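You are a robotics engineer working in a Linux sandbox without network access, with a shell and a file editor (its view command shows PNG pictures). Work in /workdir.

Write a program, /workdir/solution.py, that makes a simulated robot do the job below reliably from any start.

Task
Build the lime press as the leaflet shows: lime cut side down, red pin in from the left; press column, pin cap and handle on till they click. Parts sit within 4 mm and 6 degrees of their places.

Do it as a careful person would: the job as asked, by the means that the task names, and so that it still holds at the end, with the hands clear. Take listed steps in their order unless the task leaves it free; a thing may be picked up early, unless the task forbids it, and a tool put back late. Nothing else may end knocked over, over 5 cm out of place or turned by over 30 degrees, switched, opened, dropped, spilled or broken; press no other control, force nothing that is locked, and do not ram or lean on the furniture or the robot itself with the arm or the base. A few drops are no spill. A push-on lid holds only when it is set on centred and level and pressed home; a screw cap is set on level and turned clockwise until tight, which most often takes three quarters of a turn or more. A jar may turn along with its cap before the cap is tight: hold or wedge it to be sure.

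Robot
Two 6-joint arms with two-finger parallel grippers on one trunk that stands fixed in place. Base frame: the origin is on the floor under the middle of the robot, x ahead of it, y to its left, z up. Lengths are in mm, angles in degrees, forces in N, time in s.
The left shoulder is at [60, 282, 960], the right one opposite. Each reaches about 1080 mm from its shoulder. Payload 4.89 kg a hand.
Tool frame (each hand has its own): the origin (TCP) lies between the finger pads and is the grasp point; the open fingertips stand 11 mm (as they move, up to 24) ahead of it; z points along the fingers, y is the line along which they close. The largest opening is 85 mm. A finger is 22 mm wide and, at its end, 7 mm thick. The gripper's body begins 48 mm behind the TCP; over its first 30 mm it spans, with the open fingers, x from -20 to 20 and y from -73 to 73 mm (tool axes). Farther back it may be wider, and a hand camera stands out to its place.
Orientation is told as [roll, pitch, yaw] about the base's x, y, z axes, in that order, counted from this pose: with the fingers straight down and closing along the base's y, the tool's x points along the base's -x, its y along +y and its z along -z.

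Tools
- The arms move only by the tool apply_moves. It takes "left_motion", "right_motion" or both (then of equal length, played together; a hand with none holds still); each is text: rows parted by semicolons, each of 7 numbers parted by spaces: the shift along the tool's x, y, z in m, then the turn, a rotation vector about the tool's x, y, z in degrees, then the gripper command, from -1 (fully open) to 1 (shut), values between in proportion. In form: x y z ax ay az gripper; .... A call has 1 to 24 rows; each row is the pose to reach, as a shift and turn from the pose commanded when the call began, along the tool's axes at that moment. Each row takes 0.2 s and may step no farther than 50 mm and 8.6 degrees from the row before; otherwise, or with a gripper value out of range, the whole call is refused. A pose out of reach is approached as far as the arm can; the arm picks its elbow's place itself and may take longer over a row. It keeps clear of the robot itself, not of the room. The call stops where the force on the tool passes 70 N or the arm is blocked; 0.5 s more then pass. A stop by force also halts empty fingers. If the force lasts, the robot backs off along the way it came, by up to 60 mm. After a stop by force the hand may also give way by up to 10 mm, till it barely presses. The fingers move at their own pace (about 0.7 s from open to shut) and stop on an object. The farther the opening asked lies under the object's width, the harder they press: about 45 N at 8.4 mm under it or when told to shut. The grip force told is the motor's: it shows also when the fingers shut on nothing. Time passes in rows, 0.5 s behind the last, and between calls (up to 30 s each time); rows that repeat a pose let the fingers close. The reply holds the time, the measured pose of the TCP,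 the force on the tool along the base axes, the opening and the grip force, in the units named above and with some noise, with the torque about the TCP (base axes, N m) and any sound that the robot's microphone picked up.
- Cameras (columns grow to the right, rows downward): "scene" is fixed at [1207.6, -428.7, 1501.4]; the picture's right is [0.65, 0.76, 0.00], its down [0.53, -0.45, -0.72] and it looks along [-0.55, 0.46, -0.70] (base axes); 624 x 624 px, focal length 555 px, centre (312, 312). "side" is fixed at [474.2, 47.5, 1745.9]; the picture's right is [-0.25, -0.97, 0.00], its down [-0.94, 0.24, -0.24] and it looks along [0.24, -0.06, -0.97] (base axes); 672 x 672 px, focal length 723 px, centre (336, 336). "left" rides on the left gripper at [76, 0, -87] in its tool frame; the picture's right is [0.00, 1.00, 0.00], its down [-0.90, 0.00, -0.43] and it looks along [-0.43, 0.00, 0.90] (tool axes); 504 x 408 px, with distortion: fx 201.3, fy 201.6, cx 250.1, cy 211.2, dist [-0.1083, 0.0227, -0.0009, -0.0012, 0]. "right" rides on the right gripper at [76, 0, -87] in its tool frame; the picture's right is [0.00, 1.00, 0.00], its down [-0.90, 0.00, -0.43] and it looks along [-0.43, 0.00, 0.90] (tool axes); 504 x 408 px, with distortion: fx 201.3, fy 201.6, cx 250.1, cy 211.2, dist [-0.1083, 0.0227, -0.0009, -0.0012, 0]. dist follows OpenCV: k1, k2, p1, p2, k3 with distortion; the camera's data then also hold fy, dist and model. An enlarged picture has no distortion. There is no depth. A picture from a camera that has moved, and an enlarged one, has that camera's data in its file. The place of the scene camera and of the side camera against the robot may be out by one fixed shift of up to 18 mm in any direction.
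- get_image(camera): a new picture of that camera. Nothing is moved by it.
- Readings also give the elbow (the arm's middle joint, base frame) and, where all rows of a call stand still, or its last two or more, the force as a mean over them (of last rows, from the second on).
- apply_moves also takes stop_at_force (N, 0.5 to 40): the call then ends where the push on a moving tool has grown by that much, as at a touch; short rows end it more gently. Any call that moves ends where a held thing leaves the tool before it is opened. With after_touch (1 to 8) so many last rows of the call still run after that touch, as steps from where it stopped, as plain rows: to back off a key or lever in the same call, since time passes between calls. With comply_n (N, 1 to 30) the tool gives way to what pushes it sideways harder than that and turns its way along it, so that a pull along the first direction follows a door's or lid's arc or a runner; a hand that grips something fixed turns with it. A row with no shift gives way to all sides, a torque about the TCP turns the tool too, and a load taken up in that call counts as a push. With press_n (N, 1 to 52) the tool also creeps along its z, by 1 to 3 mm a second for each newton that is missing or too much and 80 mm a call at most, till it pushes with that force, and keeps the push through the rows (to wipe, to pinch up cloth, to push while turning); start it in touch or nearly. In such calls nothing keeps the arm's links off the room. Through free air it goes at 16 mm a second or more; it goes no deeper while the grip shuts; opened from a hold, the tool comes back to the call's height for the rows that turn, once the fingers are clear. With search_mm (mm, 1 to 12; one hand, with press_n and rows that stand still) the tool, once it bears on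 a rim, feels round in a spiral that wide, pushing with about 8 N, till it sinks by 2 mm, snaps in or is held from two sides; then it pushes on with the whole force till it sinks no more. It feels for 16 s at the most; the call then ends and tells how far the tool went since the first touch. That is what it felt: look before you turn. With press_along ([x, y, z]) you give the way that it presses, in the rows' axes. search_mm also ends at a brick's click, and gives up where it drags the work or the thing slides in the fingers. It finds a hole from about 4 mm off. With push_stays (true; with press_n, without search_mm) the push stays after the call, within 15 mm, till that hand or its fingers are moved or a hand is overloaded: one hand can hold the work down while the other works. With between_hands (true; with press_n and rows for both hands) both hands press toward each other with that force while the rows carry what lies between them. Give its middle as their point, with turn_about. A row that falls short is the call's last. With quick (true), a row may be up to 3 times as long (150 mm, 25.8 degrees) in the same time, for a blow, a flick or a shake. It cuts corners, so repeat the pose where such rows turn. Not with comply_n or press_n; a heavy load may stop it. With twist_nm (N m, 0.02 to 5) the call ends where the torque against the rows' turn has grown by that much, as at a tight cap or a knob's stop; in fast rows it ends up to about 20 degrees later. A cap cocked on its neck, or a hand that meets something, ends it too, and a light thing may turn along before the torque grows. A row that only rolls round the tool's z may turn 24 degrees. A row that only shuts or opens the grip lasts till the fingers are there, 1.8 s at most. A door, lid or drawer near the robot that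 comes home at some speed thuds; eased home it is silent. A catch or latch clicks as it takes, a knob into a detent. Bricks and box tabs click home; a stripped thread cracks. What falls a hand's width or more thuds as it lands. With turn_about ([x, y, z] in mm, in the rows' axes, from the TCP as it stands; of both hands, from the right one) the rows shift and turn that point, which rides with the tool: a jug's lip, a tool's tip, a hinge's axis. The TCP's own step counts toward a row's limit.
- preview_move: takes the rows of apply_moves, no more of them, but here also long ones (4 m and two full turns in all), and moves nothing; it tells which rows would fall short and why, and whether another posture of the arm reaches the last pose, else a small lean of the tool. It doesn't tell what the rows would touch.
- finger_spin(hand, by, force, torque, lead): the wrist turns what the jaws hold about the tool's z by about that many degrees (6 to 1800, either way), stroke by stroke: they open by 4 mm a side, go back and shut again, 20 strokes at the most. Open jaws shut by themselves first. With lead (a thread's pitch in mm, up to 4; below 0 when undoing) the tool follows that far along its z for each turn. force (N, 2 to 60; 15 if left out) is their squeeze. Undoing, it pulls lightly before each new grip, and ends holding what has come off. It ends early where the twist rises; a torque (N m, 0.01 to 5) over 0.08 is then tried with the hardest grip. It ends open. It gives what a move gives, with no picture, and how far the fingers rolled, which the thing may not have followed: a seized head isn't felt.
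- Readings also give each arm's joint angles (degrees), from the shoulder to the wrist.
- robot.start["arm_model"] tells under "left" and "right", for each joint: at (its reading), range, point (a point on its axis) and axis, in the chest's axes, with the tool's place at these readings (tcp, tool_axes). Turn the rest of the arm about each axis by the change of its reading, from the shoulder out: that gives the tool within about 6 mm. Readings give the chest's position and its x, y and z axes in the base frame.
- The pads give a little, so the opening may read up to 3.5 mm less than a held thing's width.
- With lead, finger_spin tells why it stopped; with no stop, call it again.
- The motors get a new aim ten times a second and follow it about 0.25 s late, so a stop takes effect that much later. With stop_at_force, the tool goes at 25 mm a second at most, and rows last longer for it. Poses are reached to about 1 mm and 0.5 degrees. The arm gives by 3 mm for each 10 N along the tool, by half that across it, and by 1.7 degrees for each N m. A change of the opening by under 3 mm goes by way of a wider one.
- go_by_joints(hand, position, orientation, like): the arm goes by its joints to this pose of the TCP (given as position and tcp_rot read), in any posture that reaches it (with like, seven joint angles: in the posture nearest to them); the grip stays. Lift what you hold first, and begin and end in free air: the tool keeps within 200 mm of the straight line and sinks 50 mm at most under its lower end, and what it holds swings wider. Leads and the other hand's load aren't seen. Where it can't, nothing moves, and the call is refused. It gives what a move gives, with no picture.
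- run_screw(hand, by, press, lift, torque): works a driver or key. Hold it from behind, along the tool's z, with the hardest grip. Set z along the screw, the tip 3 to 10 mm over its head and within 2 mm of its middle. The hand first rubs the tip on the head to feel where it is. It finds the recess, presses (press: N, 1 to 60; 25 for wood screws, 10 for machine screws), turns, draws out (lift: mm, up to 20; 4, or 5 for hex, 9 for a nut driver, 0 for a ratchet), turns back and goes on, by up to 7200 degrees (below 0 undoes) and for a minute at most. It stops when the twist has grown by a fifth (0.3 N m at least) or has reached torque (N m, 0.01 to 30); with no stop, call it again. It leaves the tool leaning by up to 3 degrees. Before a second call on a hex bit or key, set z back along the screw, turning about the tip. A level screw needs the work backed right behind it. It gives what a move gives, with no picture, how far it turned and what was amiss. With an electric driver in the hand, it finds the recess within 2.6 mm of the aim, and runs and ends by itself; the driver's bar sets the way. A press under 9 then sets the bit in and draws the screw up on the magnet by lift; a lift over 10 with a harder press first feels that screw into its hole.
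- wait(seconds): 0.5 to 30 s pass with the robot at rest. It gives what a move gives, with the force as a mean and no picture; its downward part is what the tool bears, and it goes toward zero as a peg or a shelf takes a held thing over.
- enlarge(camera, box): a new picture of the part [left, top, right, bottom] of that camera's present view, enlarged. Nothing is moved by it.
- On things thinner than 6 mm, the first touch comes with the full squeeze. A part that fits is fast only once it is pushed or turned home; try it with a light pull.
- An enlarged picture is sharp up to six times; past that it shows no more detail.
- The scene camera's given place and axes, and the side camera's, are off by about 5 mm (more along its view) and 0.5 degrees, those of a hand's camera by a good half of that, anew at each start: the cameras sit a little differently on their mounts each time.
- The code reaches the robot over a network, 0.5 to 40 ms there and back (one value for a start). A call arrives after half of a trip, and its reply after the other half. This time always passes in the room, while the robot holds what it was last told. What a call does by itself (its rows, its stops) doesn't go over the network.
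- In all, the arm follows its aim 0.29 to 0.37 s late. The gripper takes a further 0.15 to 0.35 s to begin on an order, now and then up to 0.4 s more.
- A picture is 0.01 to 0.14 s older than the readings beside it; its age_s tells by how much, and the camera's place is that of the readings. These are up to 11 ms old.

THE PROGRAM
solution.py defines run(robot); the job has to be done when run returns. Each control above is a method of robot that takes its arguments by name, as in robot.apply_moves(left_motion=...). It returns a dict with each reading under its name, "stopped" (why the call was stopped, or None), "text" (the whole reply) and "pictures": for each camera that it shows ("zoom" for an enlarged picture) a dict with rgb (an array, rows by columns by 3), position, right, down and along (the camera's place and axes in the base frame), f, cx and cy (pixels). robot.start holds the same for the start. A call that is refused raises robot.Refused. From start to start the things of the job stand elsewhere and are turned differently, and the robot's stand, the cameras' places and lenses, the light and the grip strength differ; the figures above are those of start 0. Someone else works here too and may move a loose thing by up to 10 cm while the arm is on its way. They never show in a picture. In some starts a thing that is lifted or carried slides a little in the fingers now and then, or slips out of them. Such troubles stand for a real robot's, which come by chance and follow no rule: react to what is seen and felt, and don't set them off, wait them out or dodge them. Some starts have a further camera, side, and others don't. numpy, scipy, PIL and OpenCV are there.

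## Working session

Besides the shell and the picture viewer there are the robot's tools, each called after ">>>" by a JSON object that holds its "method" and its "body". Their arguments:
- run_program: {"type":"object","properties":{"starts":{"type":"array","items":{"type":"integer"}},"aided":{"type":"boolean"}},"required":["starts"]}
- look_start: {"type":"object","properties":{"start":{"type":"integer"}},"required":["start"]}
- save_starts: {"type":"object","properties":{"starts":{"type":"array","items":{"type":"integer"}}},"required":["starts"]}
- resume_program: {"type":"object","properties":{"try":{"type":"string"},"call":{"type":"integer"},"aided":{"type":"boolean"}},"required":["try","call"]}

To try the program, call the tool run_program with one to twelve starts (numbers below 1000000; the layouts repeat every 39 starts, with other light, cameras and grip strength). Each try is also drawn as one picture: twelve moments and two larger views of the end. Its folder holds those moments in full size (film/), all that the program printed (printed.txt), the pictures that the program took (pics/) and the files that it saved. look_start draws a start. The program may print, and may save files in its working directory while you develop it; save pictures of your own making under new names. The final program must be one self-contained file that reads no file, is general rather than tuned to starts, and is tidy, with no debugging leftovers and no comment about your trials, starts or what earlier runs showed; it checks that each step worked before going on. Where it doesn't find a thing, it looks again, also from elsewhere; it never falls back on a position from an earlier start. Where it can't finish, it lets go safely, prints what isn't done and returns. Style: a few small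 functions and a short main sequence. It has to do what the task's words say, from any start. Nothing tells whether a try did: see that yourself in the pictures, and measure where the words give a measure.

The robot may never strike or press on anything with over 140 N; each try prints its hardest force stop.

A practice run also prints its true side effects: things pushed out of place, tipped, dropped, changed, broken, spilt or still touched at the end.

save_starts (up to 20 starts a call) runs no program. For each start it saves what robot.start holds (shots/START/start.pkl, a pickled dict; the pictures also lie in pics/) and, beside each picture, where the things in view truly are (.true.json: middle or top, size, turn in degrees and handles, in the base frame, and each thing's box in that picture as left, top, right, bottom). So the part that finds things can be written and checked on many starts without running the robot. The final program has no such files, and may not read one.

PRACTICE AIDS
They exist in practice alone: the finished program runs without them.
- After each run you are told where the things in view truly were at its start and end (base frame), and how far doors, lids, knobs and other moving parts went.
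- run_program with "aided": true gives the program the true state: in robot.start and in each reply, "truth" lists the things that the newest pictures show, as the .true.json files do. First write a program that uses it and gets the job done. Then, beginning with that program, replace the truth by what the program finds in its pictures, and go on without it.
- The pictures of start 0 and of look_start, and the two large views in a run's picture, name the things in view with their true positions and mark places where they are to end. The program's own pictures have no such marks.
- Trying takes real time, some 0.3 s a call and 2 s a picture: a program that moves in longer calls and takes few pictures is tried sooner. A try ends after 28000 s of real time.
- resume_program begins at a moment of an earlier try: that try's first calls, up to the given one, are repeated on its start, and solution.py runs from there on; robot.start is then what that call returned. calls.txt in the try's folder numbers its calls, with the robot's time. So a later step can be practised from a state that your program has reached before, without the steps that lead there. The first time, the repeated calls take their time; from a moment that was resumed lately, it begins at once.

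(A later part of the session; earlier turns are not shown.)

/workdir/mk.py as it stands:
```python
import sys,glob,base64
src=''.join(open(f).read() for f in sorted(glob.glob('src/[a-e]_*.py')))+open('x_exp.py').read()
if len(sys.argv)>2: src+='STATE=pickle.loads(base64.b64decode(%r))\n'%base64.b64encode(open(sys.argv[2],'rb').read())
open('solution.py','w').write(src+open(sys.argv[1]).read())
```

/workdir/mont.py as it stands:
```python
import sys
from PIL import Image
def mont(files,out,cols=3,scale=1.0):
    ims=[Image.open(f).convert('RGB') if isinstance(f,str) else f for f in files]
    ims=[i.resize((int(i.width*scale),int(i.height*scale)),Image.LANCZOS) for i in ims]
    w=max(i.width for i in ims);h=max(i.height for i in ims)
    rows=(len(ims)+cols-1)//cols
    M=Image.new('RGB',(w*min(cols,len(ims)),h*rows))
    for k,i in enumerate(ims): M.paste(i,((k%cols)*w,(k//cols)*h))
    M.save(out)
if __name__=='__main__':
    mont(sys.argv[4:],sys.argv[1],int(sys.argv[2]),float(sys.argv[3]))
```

>>> {"method": "run_program", "body": {"starts": [38], "aided": true}}

```text
start 38: the program crashed; ended at 31 s after 20 calls; force stops 0; side effects: lp column is still touched; picture: runs/023_start38/film.png
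truly, at the start (base frame, mm): press base middle [657.0, 21.0, 749.0], turned -95.0 degrees; juice beaker middle [668.0, -355.0, 766.0], turned -107.0 degrees; ring bracket middle [564.0, 250.0, 762.0], turned -90.0 degrees; press funnel middle [507.0, -16.0, 756.0], turned 114.0 degrees; press strainer middle [582.0, -332.0, 748.0], turned -105.0 degrees; key lime half middle [461.0, -136.0, 751.0], turned 76.0 degrees; press lever middle [651.0, -125.0, 759.0], turned -90.0 degrees; pivot pin middle [552.0, 161.0, 756.0], turned 90.0 degrees; press column middle [708.0, 338.0, 812.0], turned -83.0 degrees; pin cap middle [524.0, -135.0, 756.0], turned 92.0 degrees; lever handle middle [552.0, -185.0, 757.0], turned -90.0 degrees; left press parts tray middle [612.0, 210.0, 754.0], turned -90.0 degrees; right press parts tray middle [612.0, -180.0, 748.0], turned -90.0 degrees
truly, at the end (base frame, mm): press base middle [657.0, 21.0, 749.0], turned -95.0 degrees; juice beaker middle [668.0, -355.0, 766.0], turned -107.0 degrees; ring bracket middle [564.0, 250.0, 762.0], turned -90.0 degrees; press funnel middle [507.0, -16.0, 756.0], turned 114.0 degrees; press strainer middle [582.0, -332.0, 748.0], turned -105.0 degrees; key lime half middle [461.0, -136.0, 751.0], turned 76.0 degrees; press lever middle [651.0, -125.0, 759.0], turned -90.0 degrees; pivot pin middle [552.0, 161.0, 756.0], turned 90.0 degrees; press column middle [713.0, 15.0, 833.0], turned -95.0 degrees; pin cap middle [524.0, -135.0, 756.0], turned 92.0 degrees; lever handle middle [552.0, -185.0, 757.0], turned -90.0 degrees; left press parts tray middle [612.0, 210.0, 754.0], turned -90.0 degrees; lime press leaflet middle [947.0, -90.0, 873.0], turned -103.0 degrees; right press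 parts tray middle [612.0, -180.0, 748.0], turned -90.0 degrees
  see column [ 0.83 -0.04 -0.77 -0.    0.   -0.07] 0.48
at l t 13.4 [709.1, 338.4, 850.9] [0.0, 0.3, -83.4] F [0.1, -0.6, -0.3] T [-0.02, -0.01, -0.01] gap 46.5 0.1  []
  held vs plan [ 0.   -0.89  0.34 -0.3   0.    0.33]
shut l t 14.9 [709.0, 338.3, 850.9] [-0.1, 0.3, -83.4] F [-1.2, 0.4, 0.3] T [-0.01, 0.02, 0.0] gap 29.8 28.6  []
lift l t 16.4 [709.4, 339.1, 899.9] [0.0, 0.3, -83.4] F [0.3, -1.0, -2.5] T [0.0, 0.0, 0.02] gap 29.8 28.5  []
  see column [-0.1  -0.21  0.58 -0.15  0.33 -0.47] 0.47
  held column tool-frame change [ 1.13  0.61 -0.88  0.25 -0.28  0.54] 0.46
  target base [-0.12 -0.08 -0.01  0.1   0.15  0.  ] 0.61
  settled 1 [ 0.03 -0.09  0.23]
  off pre [ 0.11 -0.04 13.77 -0.08 -0.1   0.15]
feel l t 27.6 [711.6, 15.6, 857.6] [0.2, 0.5, -95.2] F [-0.9, -0.3, -2.9] T [0.0, 0.01, -0.01] gap 29.8 28.5 stopped in row 4 (left hand): the force on the tool changed by as much as was asked; the c []
  off  [ 0.11  0.14  1.07 -0.18 -0.1   0.15]
press20 1.7s l t 29.3 [711.7, 15.9, 856.4] [0.2, 0.6, -95.2] F [-4.9, 5.5, 17.5] T [0.02, 0.22, 0.0] gap 29.8 28.6  ['heard: snap']
  off  [ 0.18  0.64  0.37 -0.08 -0.1   0.15]
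Traceback (most recent call last):
  File "solution.py", line 627, in run
    s=Lab(robot,STATE); first(s); lever(s)
                        ~~~~~^^^
  File "solution.py", line 594, in first
    p0=h.pose; h.move(shift(0,0,25)@p0,step=5); s.say(h,'liftbase'); s.true('base','column')
               ~~~~~~^^^^^^^^^^^^^^^^^^^^^^^^^
  File "solution.py", line 434, in move
    raise Trouble(f"the {self.side} hand did not arrive ({stopped or 'out of reach'})")
<run_path>.Trouble: the left hand did not arrive (out of reach)
```

```bash
cd /workdir && grep -v '^at\|^shut\|vs plan\|^lift \|  see' runs/023_start38/printed.txt | sed 's/stopped in row.*; the[^[]*/STOP /' | cut -c1-200 | head -48; python3 mont.py v/m.png 3 1 $(ls runs/023_start38/pics/*zoom.png | tail -6)
```

```text
  held column tool-frame change [ 1.13  0.61 -0.88  0.25 -0.28  0.54] 0.46
  target base [-0.12 -0.08 -0.01  0.1   0.15  0.  ] 0.61
  settled 1 [ 0.03 -0.09  0.23]
  off pre [ 0.11 -0.04 13.77 -0.08 -0.1   0.15]
feel l t 27.6 [711.6, 15.6, 857.6] [0.2, 0.5, -95.2] F [-0.9, -0.3, -2.9] T [0.0, 0.01, -0.01] gap 29.8 28.5 STOP []
  off  [ 0.11  0.14  1.07 -0.18 -0.1   0.15]
press20 1.7s l t 29.3 [711.7, 15.9, 856.4] [0.2, 0.6, -95.2] F [-4.9, 5.5, 17.5] T [0.02, 0.22, 0.0] gap 29.8 28.6  ['heard: snap']
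  off  [ 0.18  0.64  0.37 -0.08 -0.1   0.15]
Traceback (most recent call last):
  File "solution.py", line 627, in run
    s=Lab(robot,STATE); first(s); lever(s)
                        ~~~~~^^^
  File "solution.py", line 594, in first
    p0=h.pose; h.move(shift(0,0,25)@p0,step=5); s.say(h,'liftbase'); s.true('base','column')
               ~~~~~~^^^^^^^^^^^^^^^^^^^^^^^^^
  File "solution.py", line 434, in move
    raise Trouble(f"the {self.side} hand did not arrive ({stopped or 'out of reach'})")
<run_path>.Trouble: the left hand did not arrive (out of reach)
```

View /workdir/v/m.png

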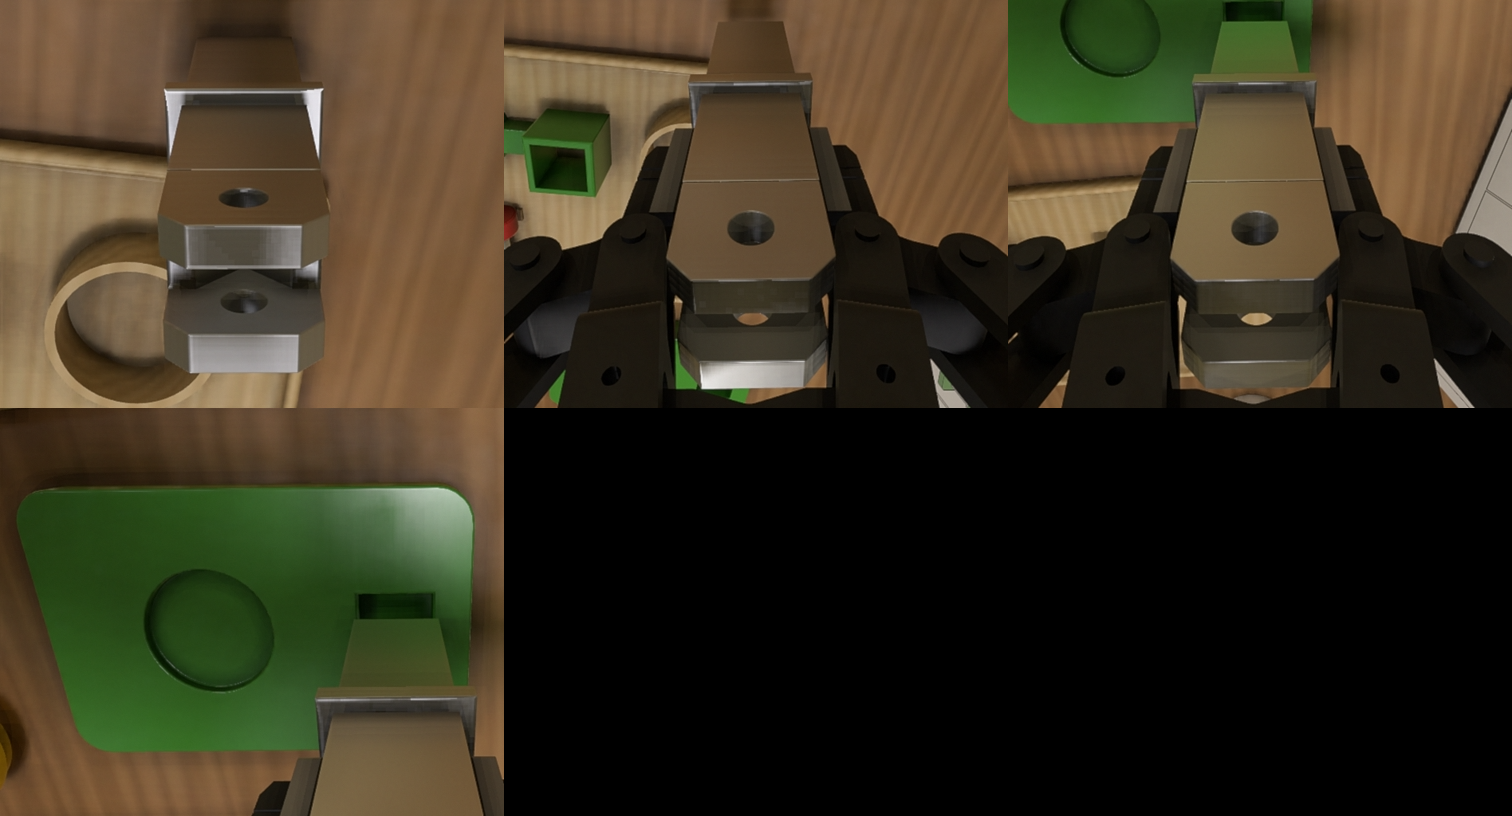

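```bash
cd /workdir && ls && wc -l src/*.py x_exp.py e3.py e5.py mk.py dev.py && cat src/a_geom.py src/b_shape.py src/c_fit.py
```

```text
ba38.pkl
dev.py
e1.py
e2.py
e3.py
e4.py
e5.py
m1.py
m2.py
m3.py
m4.py
m5.py
m6.py
mk.py
mk.sh
mont.py
mounts0.pkl
pics
runs
s38.pkl
shots
solution.py
src
start0
t1.py
t2.py
t3.py
tr.py
v
x_exp.py
x_lib.py
   57 src/a_geom.py
   83 src/b_shape.py
  152 src/c_fit.py
   32 src/d_parts.py
  136 src/e_arm.py
  125 x_exp.py
   39 e3.py
   41 e5.py
    4 mk.py
   33 dev.py
  702 total
import itertools

import cv2
import numpy as np
from scipy.spatial.transform import Rotation

X, Y, Z = np.eye(3)
inv = np.linalg.inv
norm = np.linalg.norm


class Trouble(Exception):
    """A step did not work."""


# ---------------------------------------------------------------- poses (4 x 4, mm)

def unit(v):
    return np.asarray(v, float) / norm(v)


def frame(axes=np.eye(3), origin=(0, 0, 0)):
    pose = np.eye(4)
    pose[:3, :3], pose[:3, 3] = axes, origin
    return pose


def shift(*v):
    return frame(origin=np.ravel(v))


def turn(axis, degrees):
    return frame(Rotation.from_rotvec(np.multiply(axis, degrees), degrees=True).as_matrix())


def nudge(step):
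    """The pose for three shifts (mm) and a rotation vector (degrees)."""
    return shift(step[:3]) @ turn(step[3:], 1)


def difference(a, b):
    """The step, in a's axes, for which a @ nudge(step) is b."""
    rel = inv(a) @ b
    return np.r_[rel[:3, 3], Rotation.from_matrix(rel[:3, :3]).as_rotvec(degrees=True)]


def apply(pose, points):
    return np.asarray(points) @ pose[:3, :3].T + pose[:3, 3]


def angle(a, b):
    return np.degrees(np.arctan2(norm(np.cross(a, b)), np.dot(a, b)))


def heading(v):
    return np.degrees(np.arctan2(v[1], v[0]))


# ---------------------------------------------------------------- shapes

def circle(sides=36):
    a = np.linspace(0, 2 * np.pi, sides, endpoint=False)
    return np.c_[np.cos(a), np.sin(a)]


SQUARE = np.array([(1., -1), (1, 1), (-1, 1), (-1, -1)])
ALONG_X, ALONG_Y = turn(Y, 90), turn(X, -90)


def rounded(half_x, half_y, radius):
    arcs = [np.radians(np.linspace(-90, 0, 7) + 90 * i) for i in range(4)]
    return np.vstack([corner * (half_x - radius, half_y - radius) + radius * np.c_[np.cos(a), np.sin(a)]
                      for corner, a in zip(SQUARE, arcs)])


def loft(outline, profile, place=np.eye(4)):
    """A surface as a grid of points: the outline at each (scale, height) of the profile."""
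    return np.array([apply(place, np.c_[outline * s, np.full(len(outline), h)]) for s, h in profile])


def prism(outline, low, high, place=np.eye(4)):
    return loft(np.array(outline, float), [(0, low), (1, low), (1, high), (0, high)], place)


def box(x, y, z):
    return prism(SQUARE * (np.ptp(x) / 2, np.ptp(y) / 2), *z, shift(np.mean(x), np.mean(y), 0))


def lathe(profile, place=np.eye(4)):
    return loft(circle(), profile, place)


def dome(radius, height, start=0):
    return [(radius * np.cos(a), height * np.sin(a)) for a in np.radians(np.arange(start, 91, 10))]


class Shape:
    """Triangles, and points along their edges with the normals of the faces to both sides."""

    def __init__(self, *grids, spacing=2.0):
        triangles, edges = [], []
        for g in grids:
            beside = np.roll(g, -1, 1)
            normal = np.cross(beside[1:] - g[:-1], g[1:] - beside[:-1])
            normal /= norm(normal, axis=2, keepdims=True) + 1e-9
            triangles += [np.stack([g[:-1], beside[:-1], g[1:]], 2), np.stack([beside[:-1], beside[1:], g[1:]], 2)]
            rims = np.concatenate([-normal[:1], normal, -normal[-1:]])
            edges += [np.stack([g, beside, rims[:-1], rims[1:]], 2),
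                      np.stack([g[:-1], g[1:], np.roll(normal, 1, 1), normal], 2)]
        triangles = np.concatenate([t.reshape(-1, 3, 3) for t in triangles])
        area = norm(np.cross(triangles[:, 1] - triangles[:, 0], triangles[:, 2] - triangles[:, 0]), axis=1)
        self.triangles = triangles[area > 1e-4]
        start, end, left, right = np.concatenate([e.reshape(-1, 4, 3) for e in edges]).transpose(1, 0, 2)
        length = norm(end - start, axis=1)
        count = np.where((length > 1e-3) & ((left * right).sum(1) < 0.99999), np.ceil(length / spacing), 0).astype(int)
        edge = np.repeat(np.arange(len(count)), count)
        along = np.concatenate([(np.arange(n) + 0.5) / n for n in count if n])
        self.points = start[edge] + along[:, None] * (end - start)[edge]
        self.tangents = (end - start)[edge] / length[edge, None]
        self.left, self.right = left[edge], right[edge]
        self.sharp = (self.left * self.right).sum(1) < 0.8

    def edges(self, eye, screens=np.zeros((0, 3, 3))):
        """Points and tangents of the creases and outlines that are visible from the eye."""
        rays = eye - self.points
        a, b = (rays * self.left).sum(1) > 0, (rays * self.right).sum(1) > 0
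        drawn = np.flatnonzero((a != b) | (self.sharp & a))
        drawn = drawn[~hidden(self.points[drawn], eye, np.concatenate([self.triangles, screens]))]
        return self.points[drawn], self.tangents[drawn]


def hidden(points, eye, triangles):
    """Which points lie behind one of the triangles, as seen from the eye."""
    corners, rays = (triangles - eye).astype(np.float32), (points - eye).astype(np.float32)
    sides = np.cross(np.roll(corners, -1, 1), np.roll(corners, -2, 1))
    volume = (corners[:, 0] * sides[:, 0]).sum(1)
    sides = sides[abs(volume) > 1e-3] / volume[abs(volume) > 1e-3, None, None]
    a, b, c = (rays @ sides[:, i].T for i in range(3))
    return ((a >= 0) & (b >= 0) & (c >= 0) & (a + b + c > 1 + 0.8 / norm(rays, axis=1)[:, None])).any(1)


# ---------------------------------------------------------------- pictures and edge fitting

class View:
    """An undistorted picture; its camera's given pose is corrected by mounts[camera]."""

    def __init__(self, camera, picture, mounts, screens=np.zeros((0, 3, 3))):
        self.camera, self.mounts, self.screens, self.rgb = camera, mounts, screens, picture["rgb"]
        axes = Rotation.from_matrix(np.c_[picture["right"], picture["down"], picture["along"]])
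        self.given = frame(axes.as_matrix(), picture["position"])
        self.f, self.centre = picture["f"], np.array([picture["cx"], picture["cy"]]) - 0.5
        self.fields = {}
        self.tone, self.level = (cv2.GaussianBlur(self.rgb.astype(np.float32), (0, 0), blur) for blur in (1, 4))

    @property
    def pose(self):
        return self.given @ nudge(self.mounts[self.camera])

    def project(self, points):
        local = apply(inv(self.pose), points)
        return self.f * local[..., :2] / np.maximum(local[..., 2:], 1) + self.centre

    def covers(self, pixels, margin=2):
        return ((pixels >= margin) & (pixels < np.array(self.rgb.shape[1::-1]) - 1 - margin)).all(-1)

    def outline(self, shape, pose):
        """The shape's visible edge points (own frame), their pixels and the edges' normals in the picture."""
        back = inv(pose)
        points, tangents = shape.edges(apply(back, self.pose[:3, 3]), apply(back, self.screens))
        pixels = self.project(apply(pose, points))
        along = self.project(apply(pose, points + tangents)) - pixels
        length = norm(along, axis=1)
        keep = self.covers(pixels) & (length > 0.25 * self.scale(pose))
        return points[keep], pixels[keep], (along[:, ::-1] * (1, -1))[keep] / length[keep, None]

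    def scale(self, pose):
        """Pixels per mm at that place."""
        return self.f / max(apply(inv(self.pose), pose[:3, 3])[2], 50)

    def edge_field(self, blur):
        """Thin edges as vectors of twice their direction, smeared over so many pixels."""
        if blur not in self.fields:
            dx, dy = (cv2.Sobel(self.tone, -1, *d) / (4 * self.level + 100) for d in ((1, 0), (0, 1)))
            double = np.dstack([(dx * dx - dy * dy).sum(2), (2 * dx * dy).sum(2)])
            power = norm(double, axis=2)
            half = np.arctan2(double[..., 1], double[..., 0]) / 2
            grid, across = np.dstack(np.indices(power.shape)[::-1]), np.dstack([np.cos(half), np.sin(half)])
            crest = (power >= sample(power, grid + across)) & (power >= sample(power, grid - across))
            thin = double * (crest / (power + EDGE_CONTRAST ** 2))[..., None]
            self.fields[blur] = cv2.GaussianBlur(thin, (0, 0), blur) * blur * 2.5
        return self.fields[blur]

    def nearest_edges(self, pixels, normals, reach):
        """How far along each normal the likeliest edge lies (px), and how sure that edge is (0 to 1)."""
        steps = np.arange(-np.ceil(reach) - 2, np.ceil(reach) + 3)
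        line = pixels[:, None] + steps[:, None] * normals[:, None]
        aside = 1.5 * (normals[:, ::-1] * (1, -1))[:, None]
        tone = sum(sample(self.tone, line + k * aside) for k in (-1, 0, 1)) / 3
        slope = norm((tone[:, 2:] - tone[:, :-2]) / (sample(self.level, pixels[:, None]) + 25), axis=2)
        before, here, after = slope[:, :-2], slope[:, 1:-1], slope[:, 2:]
        sure = np.where((here > before) & (here >= after), here ** 2 / (here ** 2 + EDGE_CONTRAST ** 2), 0)
        where = steps[2:-2] + 0.5 * (before - after) / np.minimum(before - 2 * here + after, -1e-6)
        best = np.arange(len(pixels)), (sure * np.exp(-(steps[2:-2] / reach) ** 2)).argmax(1)
        return np.where(sure[best] > 0, where[best], 0), sure[best]


def sample(image, pixels):
    grid = pixels.astype(np.float32)
    return cv2.remap(image, grid[..., 0], grid[..., 1], cv2.INTER_LINEAR, borderMode=cv2.BORDER_REPLICATE)


def motion_terms(levers, pulls):
    """How a measure with these gradients changes as its points shift (per mm) and turn (per degree)."""
    return np.c_[pulls, np.radians(np.cross(levers, pulls))]


def edge_equations(view, shape, pose, reach):
    """Per edge point: its miss (mm), its weight, and the miss's slopes by the pose and by the camera's mount."""
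    points, pixels, normals = view.outline(shape, pose)
    if not len(points):
        return np.zeros(0), np.zeros(0), np.zeros((0, 6)), np.zeros((0, 6))
    scale, to_camera = view.scale(pose), inv(view.pose) @ pose
    reach = max(reach * scale, 2.0)
    miss, sure = view.nearest_edges(pixels, normals, reach)
    local = apply(to_camera, points)
    pulls = np.c_[normals, -(normals * local[:, :2]).sum(1) / local[:, 2]] * view.f / local[:, 2:] / scale
    weight = sure / (1 + (miss / (0.4 * reach)) ** 2)
    return miss / scale, weight, motion_terms(points, pulls @ to_camera[:3, :3]), -motion_terms(local, pulls)


def fit(shape, pose, views, spread, reaches=(4, 3, 2, 1.5, 1, 0.7, 0.7), calibrate=()):
    """The pose that lays the shape's edges on those in the views.

    spread tells how far (mm, degrees, own axes) the first guess may be off; the mounts of the cameras
    named in calibrate are adjusted along with the pose.
    """
    guess = pose
    prior = 1 / np.r_[np.maximum(spread, 1e-3), np.tile(MOUNT_SPREAD, len(calibrate))] ** 2
    for reach in reaches:
        off = np.concatenate([-difference(pose, guess)] + [views[0].mounts[c] for c in calibrate])
        lhs, rhs = np.diag(prior), -prior * off
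        for view in views:
            miss, weight, by_pose, by_mount = edge_equations(view, shape, pose, reach)
            slopes = np.hstack([by_pose] + [by_mount * (view.camera == c) for c in calibrate])
            weight = weight / EDGE_NOISE ** 2
            lhs, rhs = lhs + slopes.T * weight @ slopes, rhs + slopes.T @ (weight * miss)
        step = np.linalg.solve(lhs, rhs)
        pose = pose @ nudge(step[:6])
        for i, camera in enumerate(calibrate, 1):
            views[0].mounts[camera] += step[6 * i:6 * i + 6]
    return pose


def edge_scores(shape, pose, views, shifts, grain):
    """For each shift (n x 3, base frame) of the pose, roughly how well the views show the shape's edges there."""
    total, count = np.zeros(len(shifts)), 20
    for view in views:
        points, _, normals = view.outline(shape, pose)
        if len(points):
            some = slice(None, None, len(points) // 200 + 1)
            points, (nx, ny) = apply(pose, points[some]), normals[some].T
            field = view.edge_field(max(1, round(0.7 * grain * view.scale(pose))))
            found = sample(field, view.project(points + shifts[:, None]))
            total += np.minimum(found[..., 0] * (nx * nx - ny * ny) + found[..., 1] * 2 * nx * ny, 1).sum(1)
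            count += len(points)
    return total / count


def search(shape, guesses, views, shifts, grain, spread):
    """The best fit near any of the guessed poses under any of the shifts, which lie grain mm apart."""
    scores = np.array([edge_scores(shape, guess, views, shifts, grain) for guess in guesses])
    likeliest = np.argsort(-scores.max(1))[:3]
    fits = [fit(shape, shift(shifts[scores[i].argmax()]) @ guesses[i], views, spread) for i in likeliest]
    return max(fits, key=lambda pose: agreement(shape, pose, views))


def lattice(u, v, reach, grain):
    """Shifts that cover a disc in the plane of u and v."""
    steps = np.arange(-(reach // grain), reach // grain + 1) * grain
    return np.array([a * u + b * v for a in steps for b in steps if np.hypot(a, b) <= reach])


def agreement(shape, pose, views, reach=1.0):
    """The share of the shape's visible edges that the views show where the pose puts them."""
    weights = np.concatenate([edge_equations(view, shape, pose, reach)[1] for view in views])
    return weights.sum() / max(len(weights), 20)


MOUNT_SPREAD = np.array([2.5, 2.5, 5.0, 0.3, 0.3, 0.3])
EDGE_NOISE = 0.6
EDGE_CONTRAST = 0.12
```

```bash
cd /workdir && cat src/d_parts.py src/e_arm.py
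```

```text
# ---------------------------------------------------------------- the parts
# Each part's axes are those of the built press: x from the handle to the column, y to the left, z up.

CHEEK = [(-14.9, -118), (-14.9, -139.6), (-9.9, -144.6), (9.9, -144.6), (14.9, -139.6), (14.9, -118)]
BAR = [(-99.4, 6.3), (-99.4, -6.7), (-7.3, -6.7), (-9.6, 2.8), (-20.7, 2.8), (-20.7, 6.3)]
SHAPES = {
    "base": Shape(prism(rounded(84.6, 54.6, 13.7), 0.3, 16.3),
                  loft(SQUARE, [(15.65, 16.3), (15.65, 14)], shift(54.8, 0, 0)),
                  lathe([(26, 16.3), (26, 14)], shift(-20, 0, 0)), spacing=3),
    "column": Shape(box((-14.9, 14.9), (-14.9, 14.9), (0.2, 118)), box((-18.7, 18.7), (-18.7, 18.7), (69.6, 74.9)),
                    prism(CHEEK, 6.5, 14.9, ALONG_Y), prism(CHEEK, -14.9, -6.5, ALONG_Y),
                    box((9.7, 14.9), (-6.5, 6.5), (118, 128.4)), box((-14.9, -9.7), (-6.5, 6.5), (118, 128.4)),
                    lathe([(4.4, -14.9), (4.4, 14.9)], shift(0, 0, 133) @ ALONG_Y)),
    "beaker": Shape(lathe([(0, 0.3), (24.8, 0.3), (24.4, 51.7), (22.3, 51.7), (22.3, 2.7), (0, 2.7)])),
    "bracket": Shape(loft(SQUARE, [(15.45, 0), (19.3, 0), (19.3, 33.3), (15.45, 33.3), (15.45, 0)]),
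                     lathe([(26.2, 0), (31.8, 0), (31.8, 11.1), (26.2, 11.1), (26.2, 0)], shift(-75, 0, 0)),
                     box((-45, -19.3), (-8.7, 8.7), (0, 11.6))),
    "funnel": Shape(lathe([(0, 0), (6, 0), (25.6, 11.7), (25.6, 21.7), (29.45, 21.7), (29.45, 31.6), (26.65, 31.6),
                           (26.65, 24.2), (22, 24.2), (22, 11.5), (3, 1)])),
    "strainer": Shape(lathe([(0, 0.2), (25.4, 0.2), (25.4, 15.9), (22.85, 15.9), (21.85, 14.9), (21.85, 10.4),
                             (0, 10.4)])),
    "lime": Shape(lathe([(0, 0)] + dome(21.1, 24.4))),
    "lever": Shape(lathe([(4.3, -5.8), (10, -5.8), (10, 5.8), (4.3, 5.8), (4.3, -5.8)], ALONG_Y),
                   prism(BAR, -5.8, 5.8, ALONG_Y), lathe(dome(21, 5.1, -90), shift(-75.4, 0, -12.6)),
                   lathe([(0, -123.3), (3.5, -123.3), (5, -121.8), (5, -99.4)], ALONG_X)),
    "pin": Shape(lathe([(0, -41.5), (2.2, -41.5), (4, -39.7), (4, 0), (10.9, 0), (10.9, 13.1), (0, 13.1)], ALONG_Y)),
    "cap": Shape(lathe([(0, -15.9), (9.9, -15.9), (10.9, -14.9), (10.9, 0), (5.3, 0), (4, -2), (4, -9), (0, -9)],
                       ALONG_Y)),
    "handle": Shape(lathe([(0, -69), (9.9, -69), (11.85, -67.1), (11.85, -1.9), (9.9, 0), (6.4, 0), (5, -2), (5, -20),
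                           (0, -20)], ALONG_X)),
}


# ---------------------------------------------------------------- arms and hands

SIDES = {"left": 1, "right": -1}
DOWN = turn(Y, 180)
CAMERA = frame(np.c_[Y, (-0.9026, 0, -0.4304), (-0.4304, 0, 0.9026)], (76, 0, -87))
LONGEST_STRETCH = 806


def shoulder(side):
    return np.array([60, 420 * SIDES[side], 960])


def wrist_axes(side, position, z):
    """The wrist's middle, the way that the arm's first joints point, and the axis that the wrist bends round."""
    middle = position - 242 * z
    x, y, _ = middle - shoulder(side)
    swing = np.arctan2(y, x) + SIDES[side] * np.arcsin(134.3 / max(np.hypot(x, y), 135))
    across = np.array([-np.sin(swing), np.cos(swing), 0])
    return middle, across, unit(np.cross(z, across))


def posture(side, pose):
    """How far the arm is stretched (mm), and how far its wrist is bent and rolled (degrees)."""
    x, z = pose[:3, 0], pose[:3, 2]
    middle, across, axis = wrist_axes(side, pose[:3, 3], z)
    stretch = norm(np.cross(middle - 100 * axis - shoulder(side), across))
    return stretch, 90 - angle(z, across), np.degrees(np.arctan2(np.cross(axis, x) @ z, -axis @ x))


def reachable(side, pose, spare=0):
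    stretch, bend, roll = posture(side, pose)
    return 280 < stretch < LONGEST_STRETCH - spare and abs(bend) < 72 and abs(roll) < 170 - spare / 2


def between(side, a, b, step=48):
    """Poses from a to b, a row's length apart; the wrist rolls the way that its stops allow."""
    rolls = posture(side, a)[2], posture(side, b)[2]

    def at(share):
        position, z = a[:3, 3] + share * (b - a)[:3, 3], unit(a[:3, 2] + share * (b - a)[:3, 2])
        x = -apply(turn(z, -np.interp(share, (0, 1), rolls)), wrist_axes(side, position, z)[2])
        return frame(np.c_[x, np.cross(z, x), z], position)

    change = difference(a, b)
    count = int(max(norm(change[:3]) / step, norm(change[3:]) / 8.4)) + 1
    while True:
        poses = [at(share) for share in np.linspace(0, 1, count + 1)]
        widest = max(norm(difference(p, q)[3:]) for p, q in zip(poses, poses[1:]))
        if widest < 8.45:
            return poses[1:]
        count = int(count * widest / 8.4) + 1


def fingertip(gap):
    """How far the fingertips stand ahead of the TCP."""
    return np.sqrt(57.15 ** 2 - (gap / 2 - 4.9) ** 2) - 32.5


def hand_boxes(gap):
    """The gripper as boxes (low and high corner) in the tool frame; the first two are the fingertips."""
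    g, tip = gap / 2, fingertip(gap)
    finger = [((-11, g, tip - 20), (11, g + 7.5, tip)), ((-11, g, tip - 38), (11, g + 16, tip - 20)),
              ((-19, g + 6, -55), (19, g + 30, tip - 38))]
    pairs = [np.sort(np.multiply(b, (1, s, 1)), 0) for b in finger for s in (1, -1)]
    return np.array(pairs + [((-20, -max(g + 30, 63), -85), (20, max(g + 30, 63), -48)),
                             ((-42, -45, -290), (42, 45, -78)), ((-64, -30, -120), (-30, 30, -78)),
                             ((30, -25, -125), (100, 25, -72))])


class Hand:
    def __init__(self, robot, side, readings):
        self.robot, self.side, self.readings = robot, side, readings
        self.asked_gap = 85

    def read(self, name):
        return np.array(self.readings[f"{self.side}_{name}"])

    @property
    def pose(self):
        axes = Rotation.from_euler("xyz", self.read("tcp_rot"), degrees=True).as_matrix()
        return frame(axes, self.read("position")) @ DOWN

    @property
    def gap(self):
        return float(self.read("finger_gap"))

    def rows(self, start, poses):
        steps = [difference(start, pose) / (1000, 1000, 1000, 1, 1, 1) for pose in poses]
        grip = np.clip(1 - self.asked_gap / 42.5, -1, 1)
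        return ";".join(" ".join(f"{v:.5f}" for v in (*step, grip)) for step in steps)

    def play(self, poses, **options):
        """Send the poses as rows; tells why the robot stopped, if it did."""
        start = self.pose
        for i in range(0, len(poses), 24):
            reply = self.robot.apply_moves(**{self.side + "_motion": self.rows(start, poses[i:i + 24])}, **options)
            self.readings.update(reply)
            if reply["stopped"]:
                return reply["stopped"]
            start = poses[i:i + 24][-1]

    def move(self, *goals, step=48, gap=None):
        """Go through the poses in free air."""
        self.asked_gap = self.asked_gap if gap is None else gap
        poses = [p for a, b in zip((self.pose, *goals), goals) for p in between(self.side, a, b, step)]
        stopped = self.play(poses + poses[-1:])
        if stopped or norm(difference(self.pose, goals[-1])[:3]) > 8:
            raise Trouble(f"the {self.side} hand did not arrive ({stopped or 'out of reach'})")

    def settle(self, goal):
        """Go to the pose as exactly as the arm can."""
        for _ in range(4):
            self.move(goal, step=15)
            if (abs(difference(self.pose, goal)) < 0.3).all():
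                break

    def feel(self, goal, force, step=3):
        """Go slowly toward the pose; tells whether something was touched on the way."""
        return bool(self.play(between(self.side, self.pose, goal, step), stop_at_force=force))

    def set_gap(self, gap):
        self.asked_gap = gap
        self.play([self.pose] * 2)

    def picture(self, points):
        """An enlarged picture of what lies round the points."""
        local = apply(inv(self.pose @ CAMERA), points)
        flat = local[:, :2] / np.maximum(local[:, 2:], 0.55 * norm(local, axis=1, keepdims=True))
        r2 = (flat ** 2).sum(1, keepdims=True)
        pixels = flat * (1 - 0.108 * r2 + 0.023 * r2 ** 2) * 201 + (250, 211)
        half = np.array([252, 204]) * np.clip(((np.ptp(pixels, axis=0) + 16) / (504, 408)).max(), 1 / 6, 1)
        middle = np.clip((pixels.min(0) + pixels.max(0)) / 2, half, (504, 408) - half)
        frame_box = np.round([middle - half, middle + half]).astype(int).ravel().tolist()
        return self.robot.enlarge(camera=self.side, box=frame_box)["pictures"]["zoom"]
```

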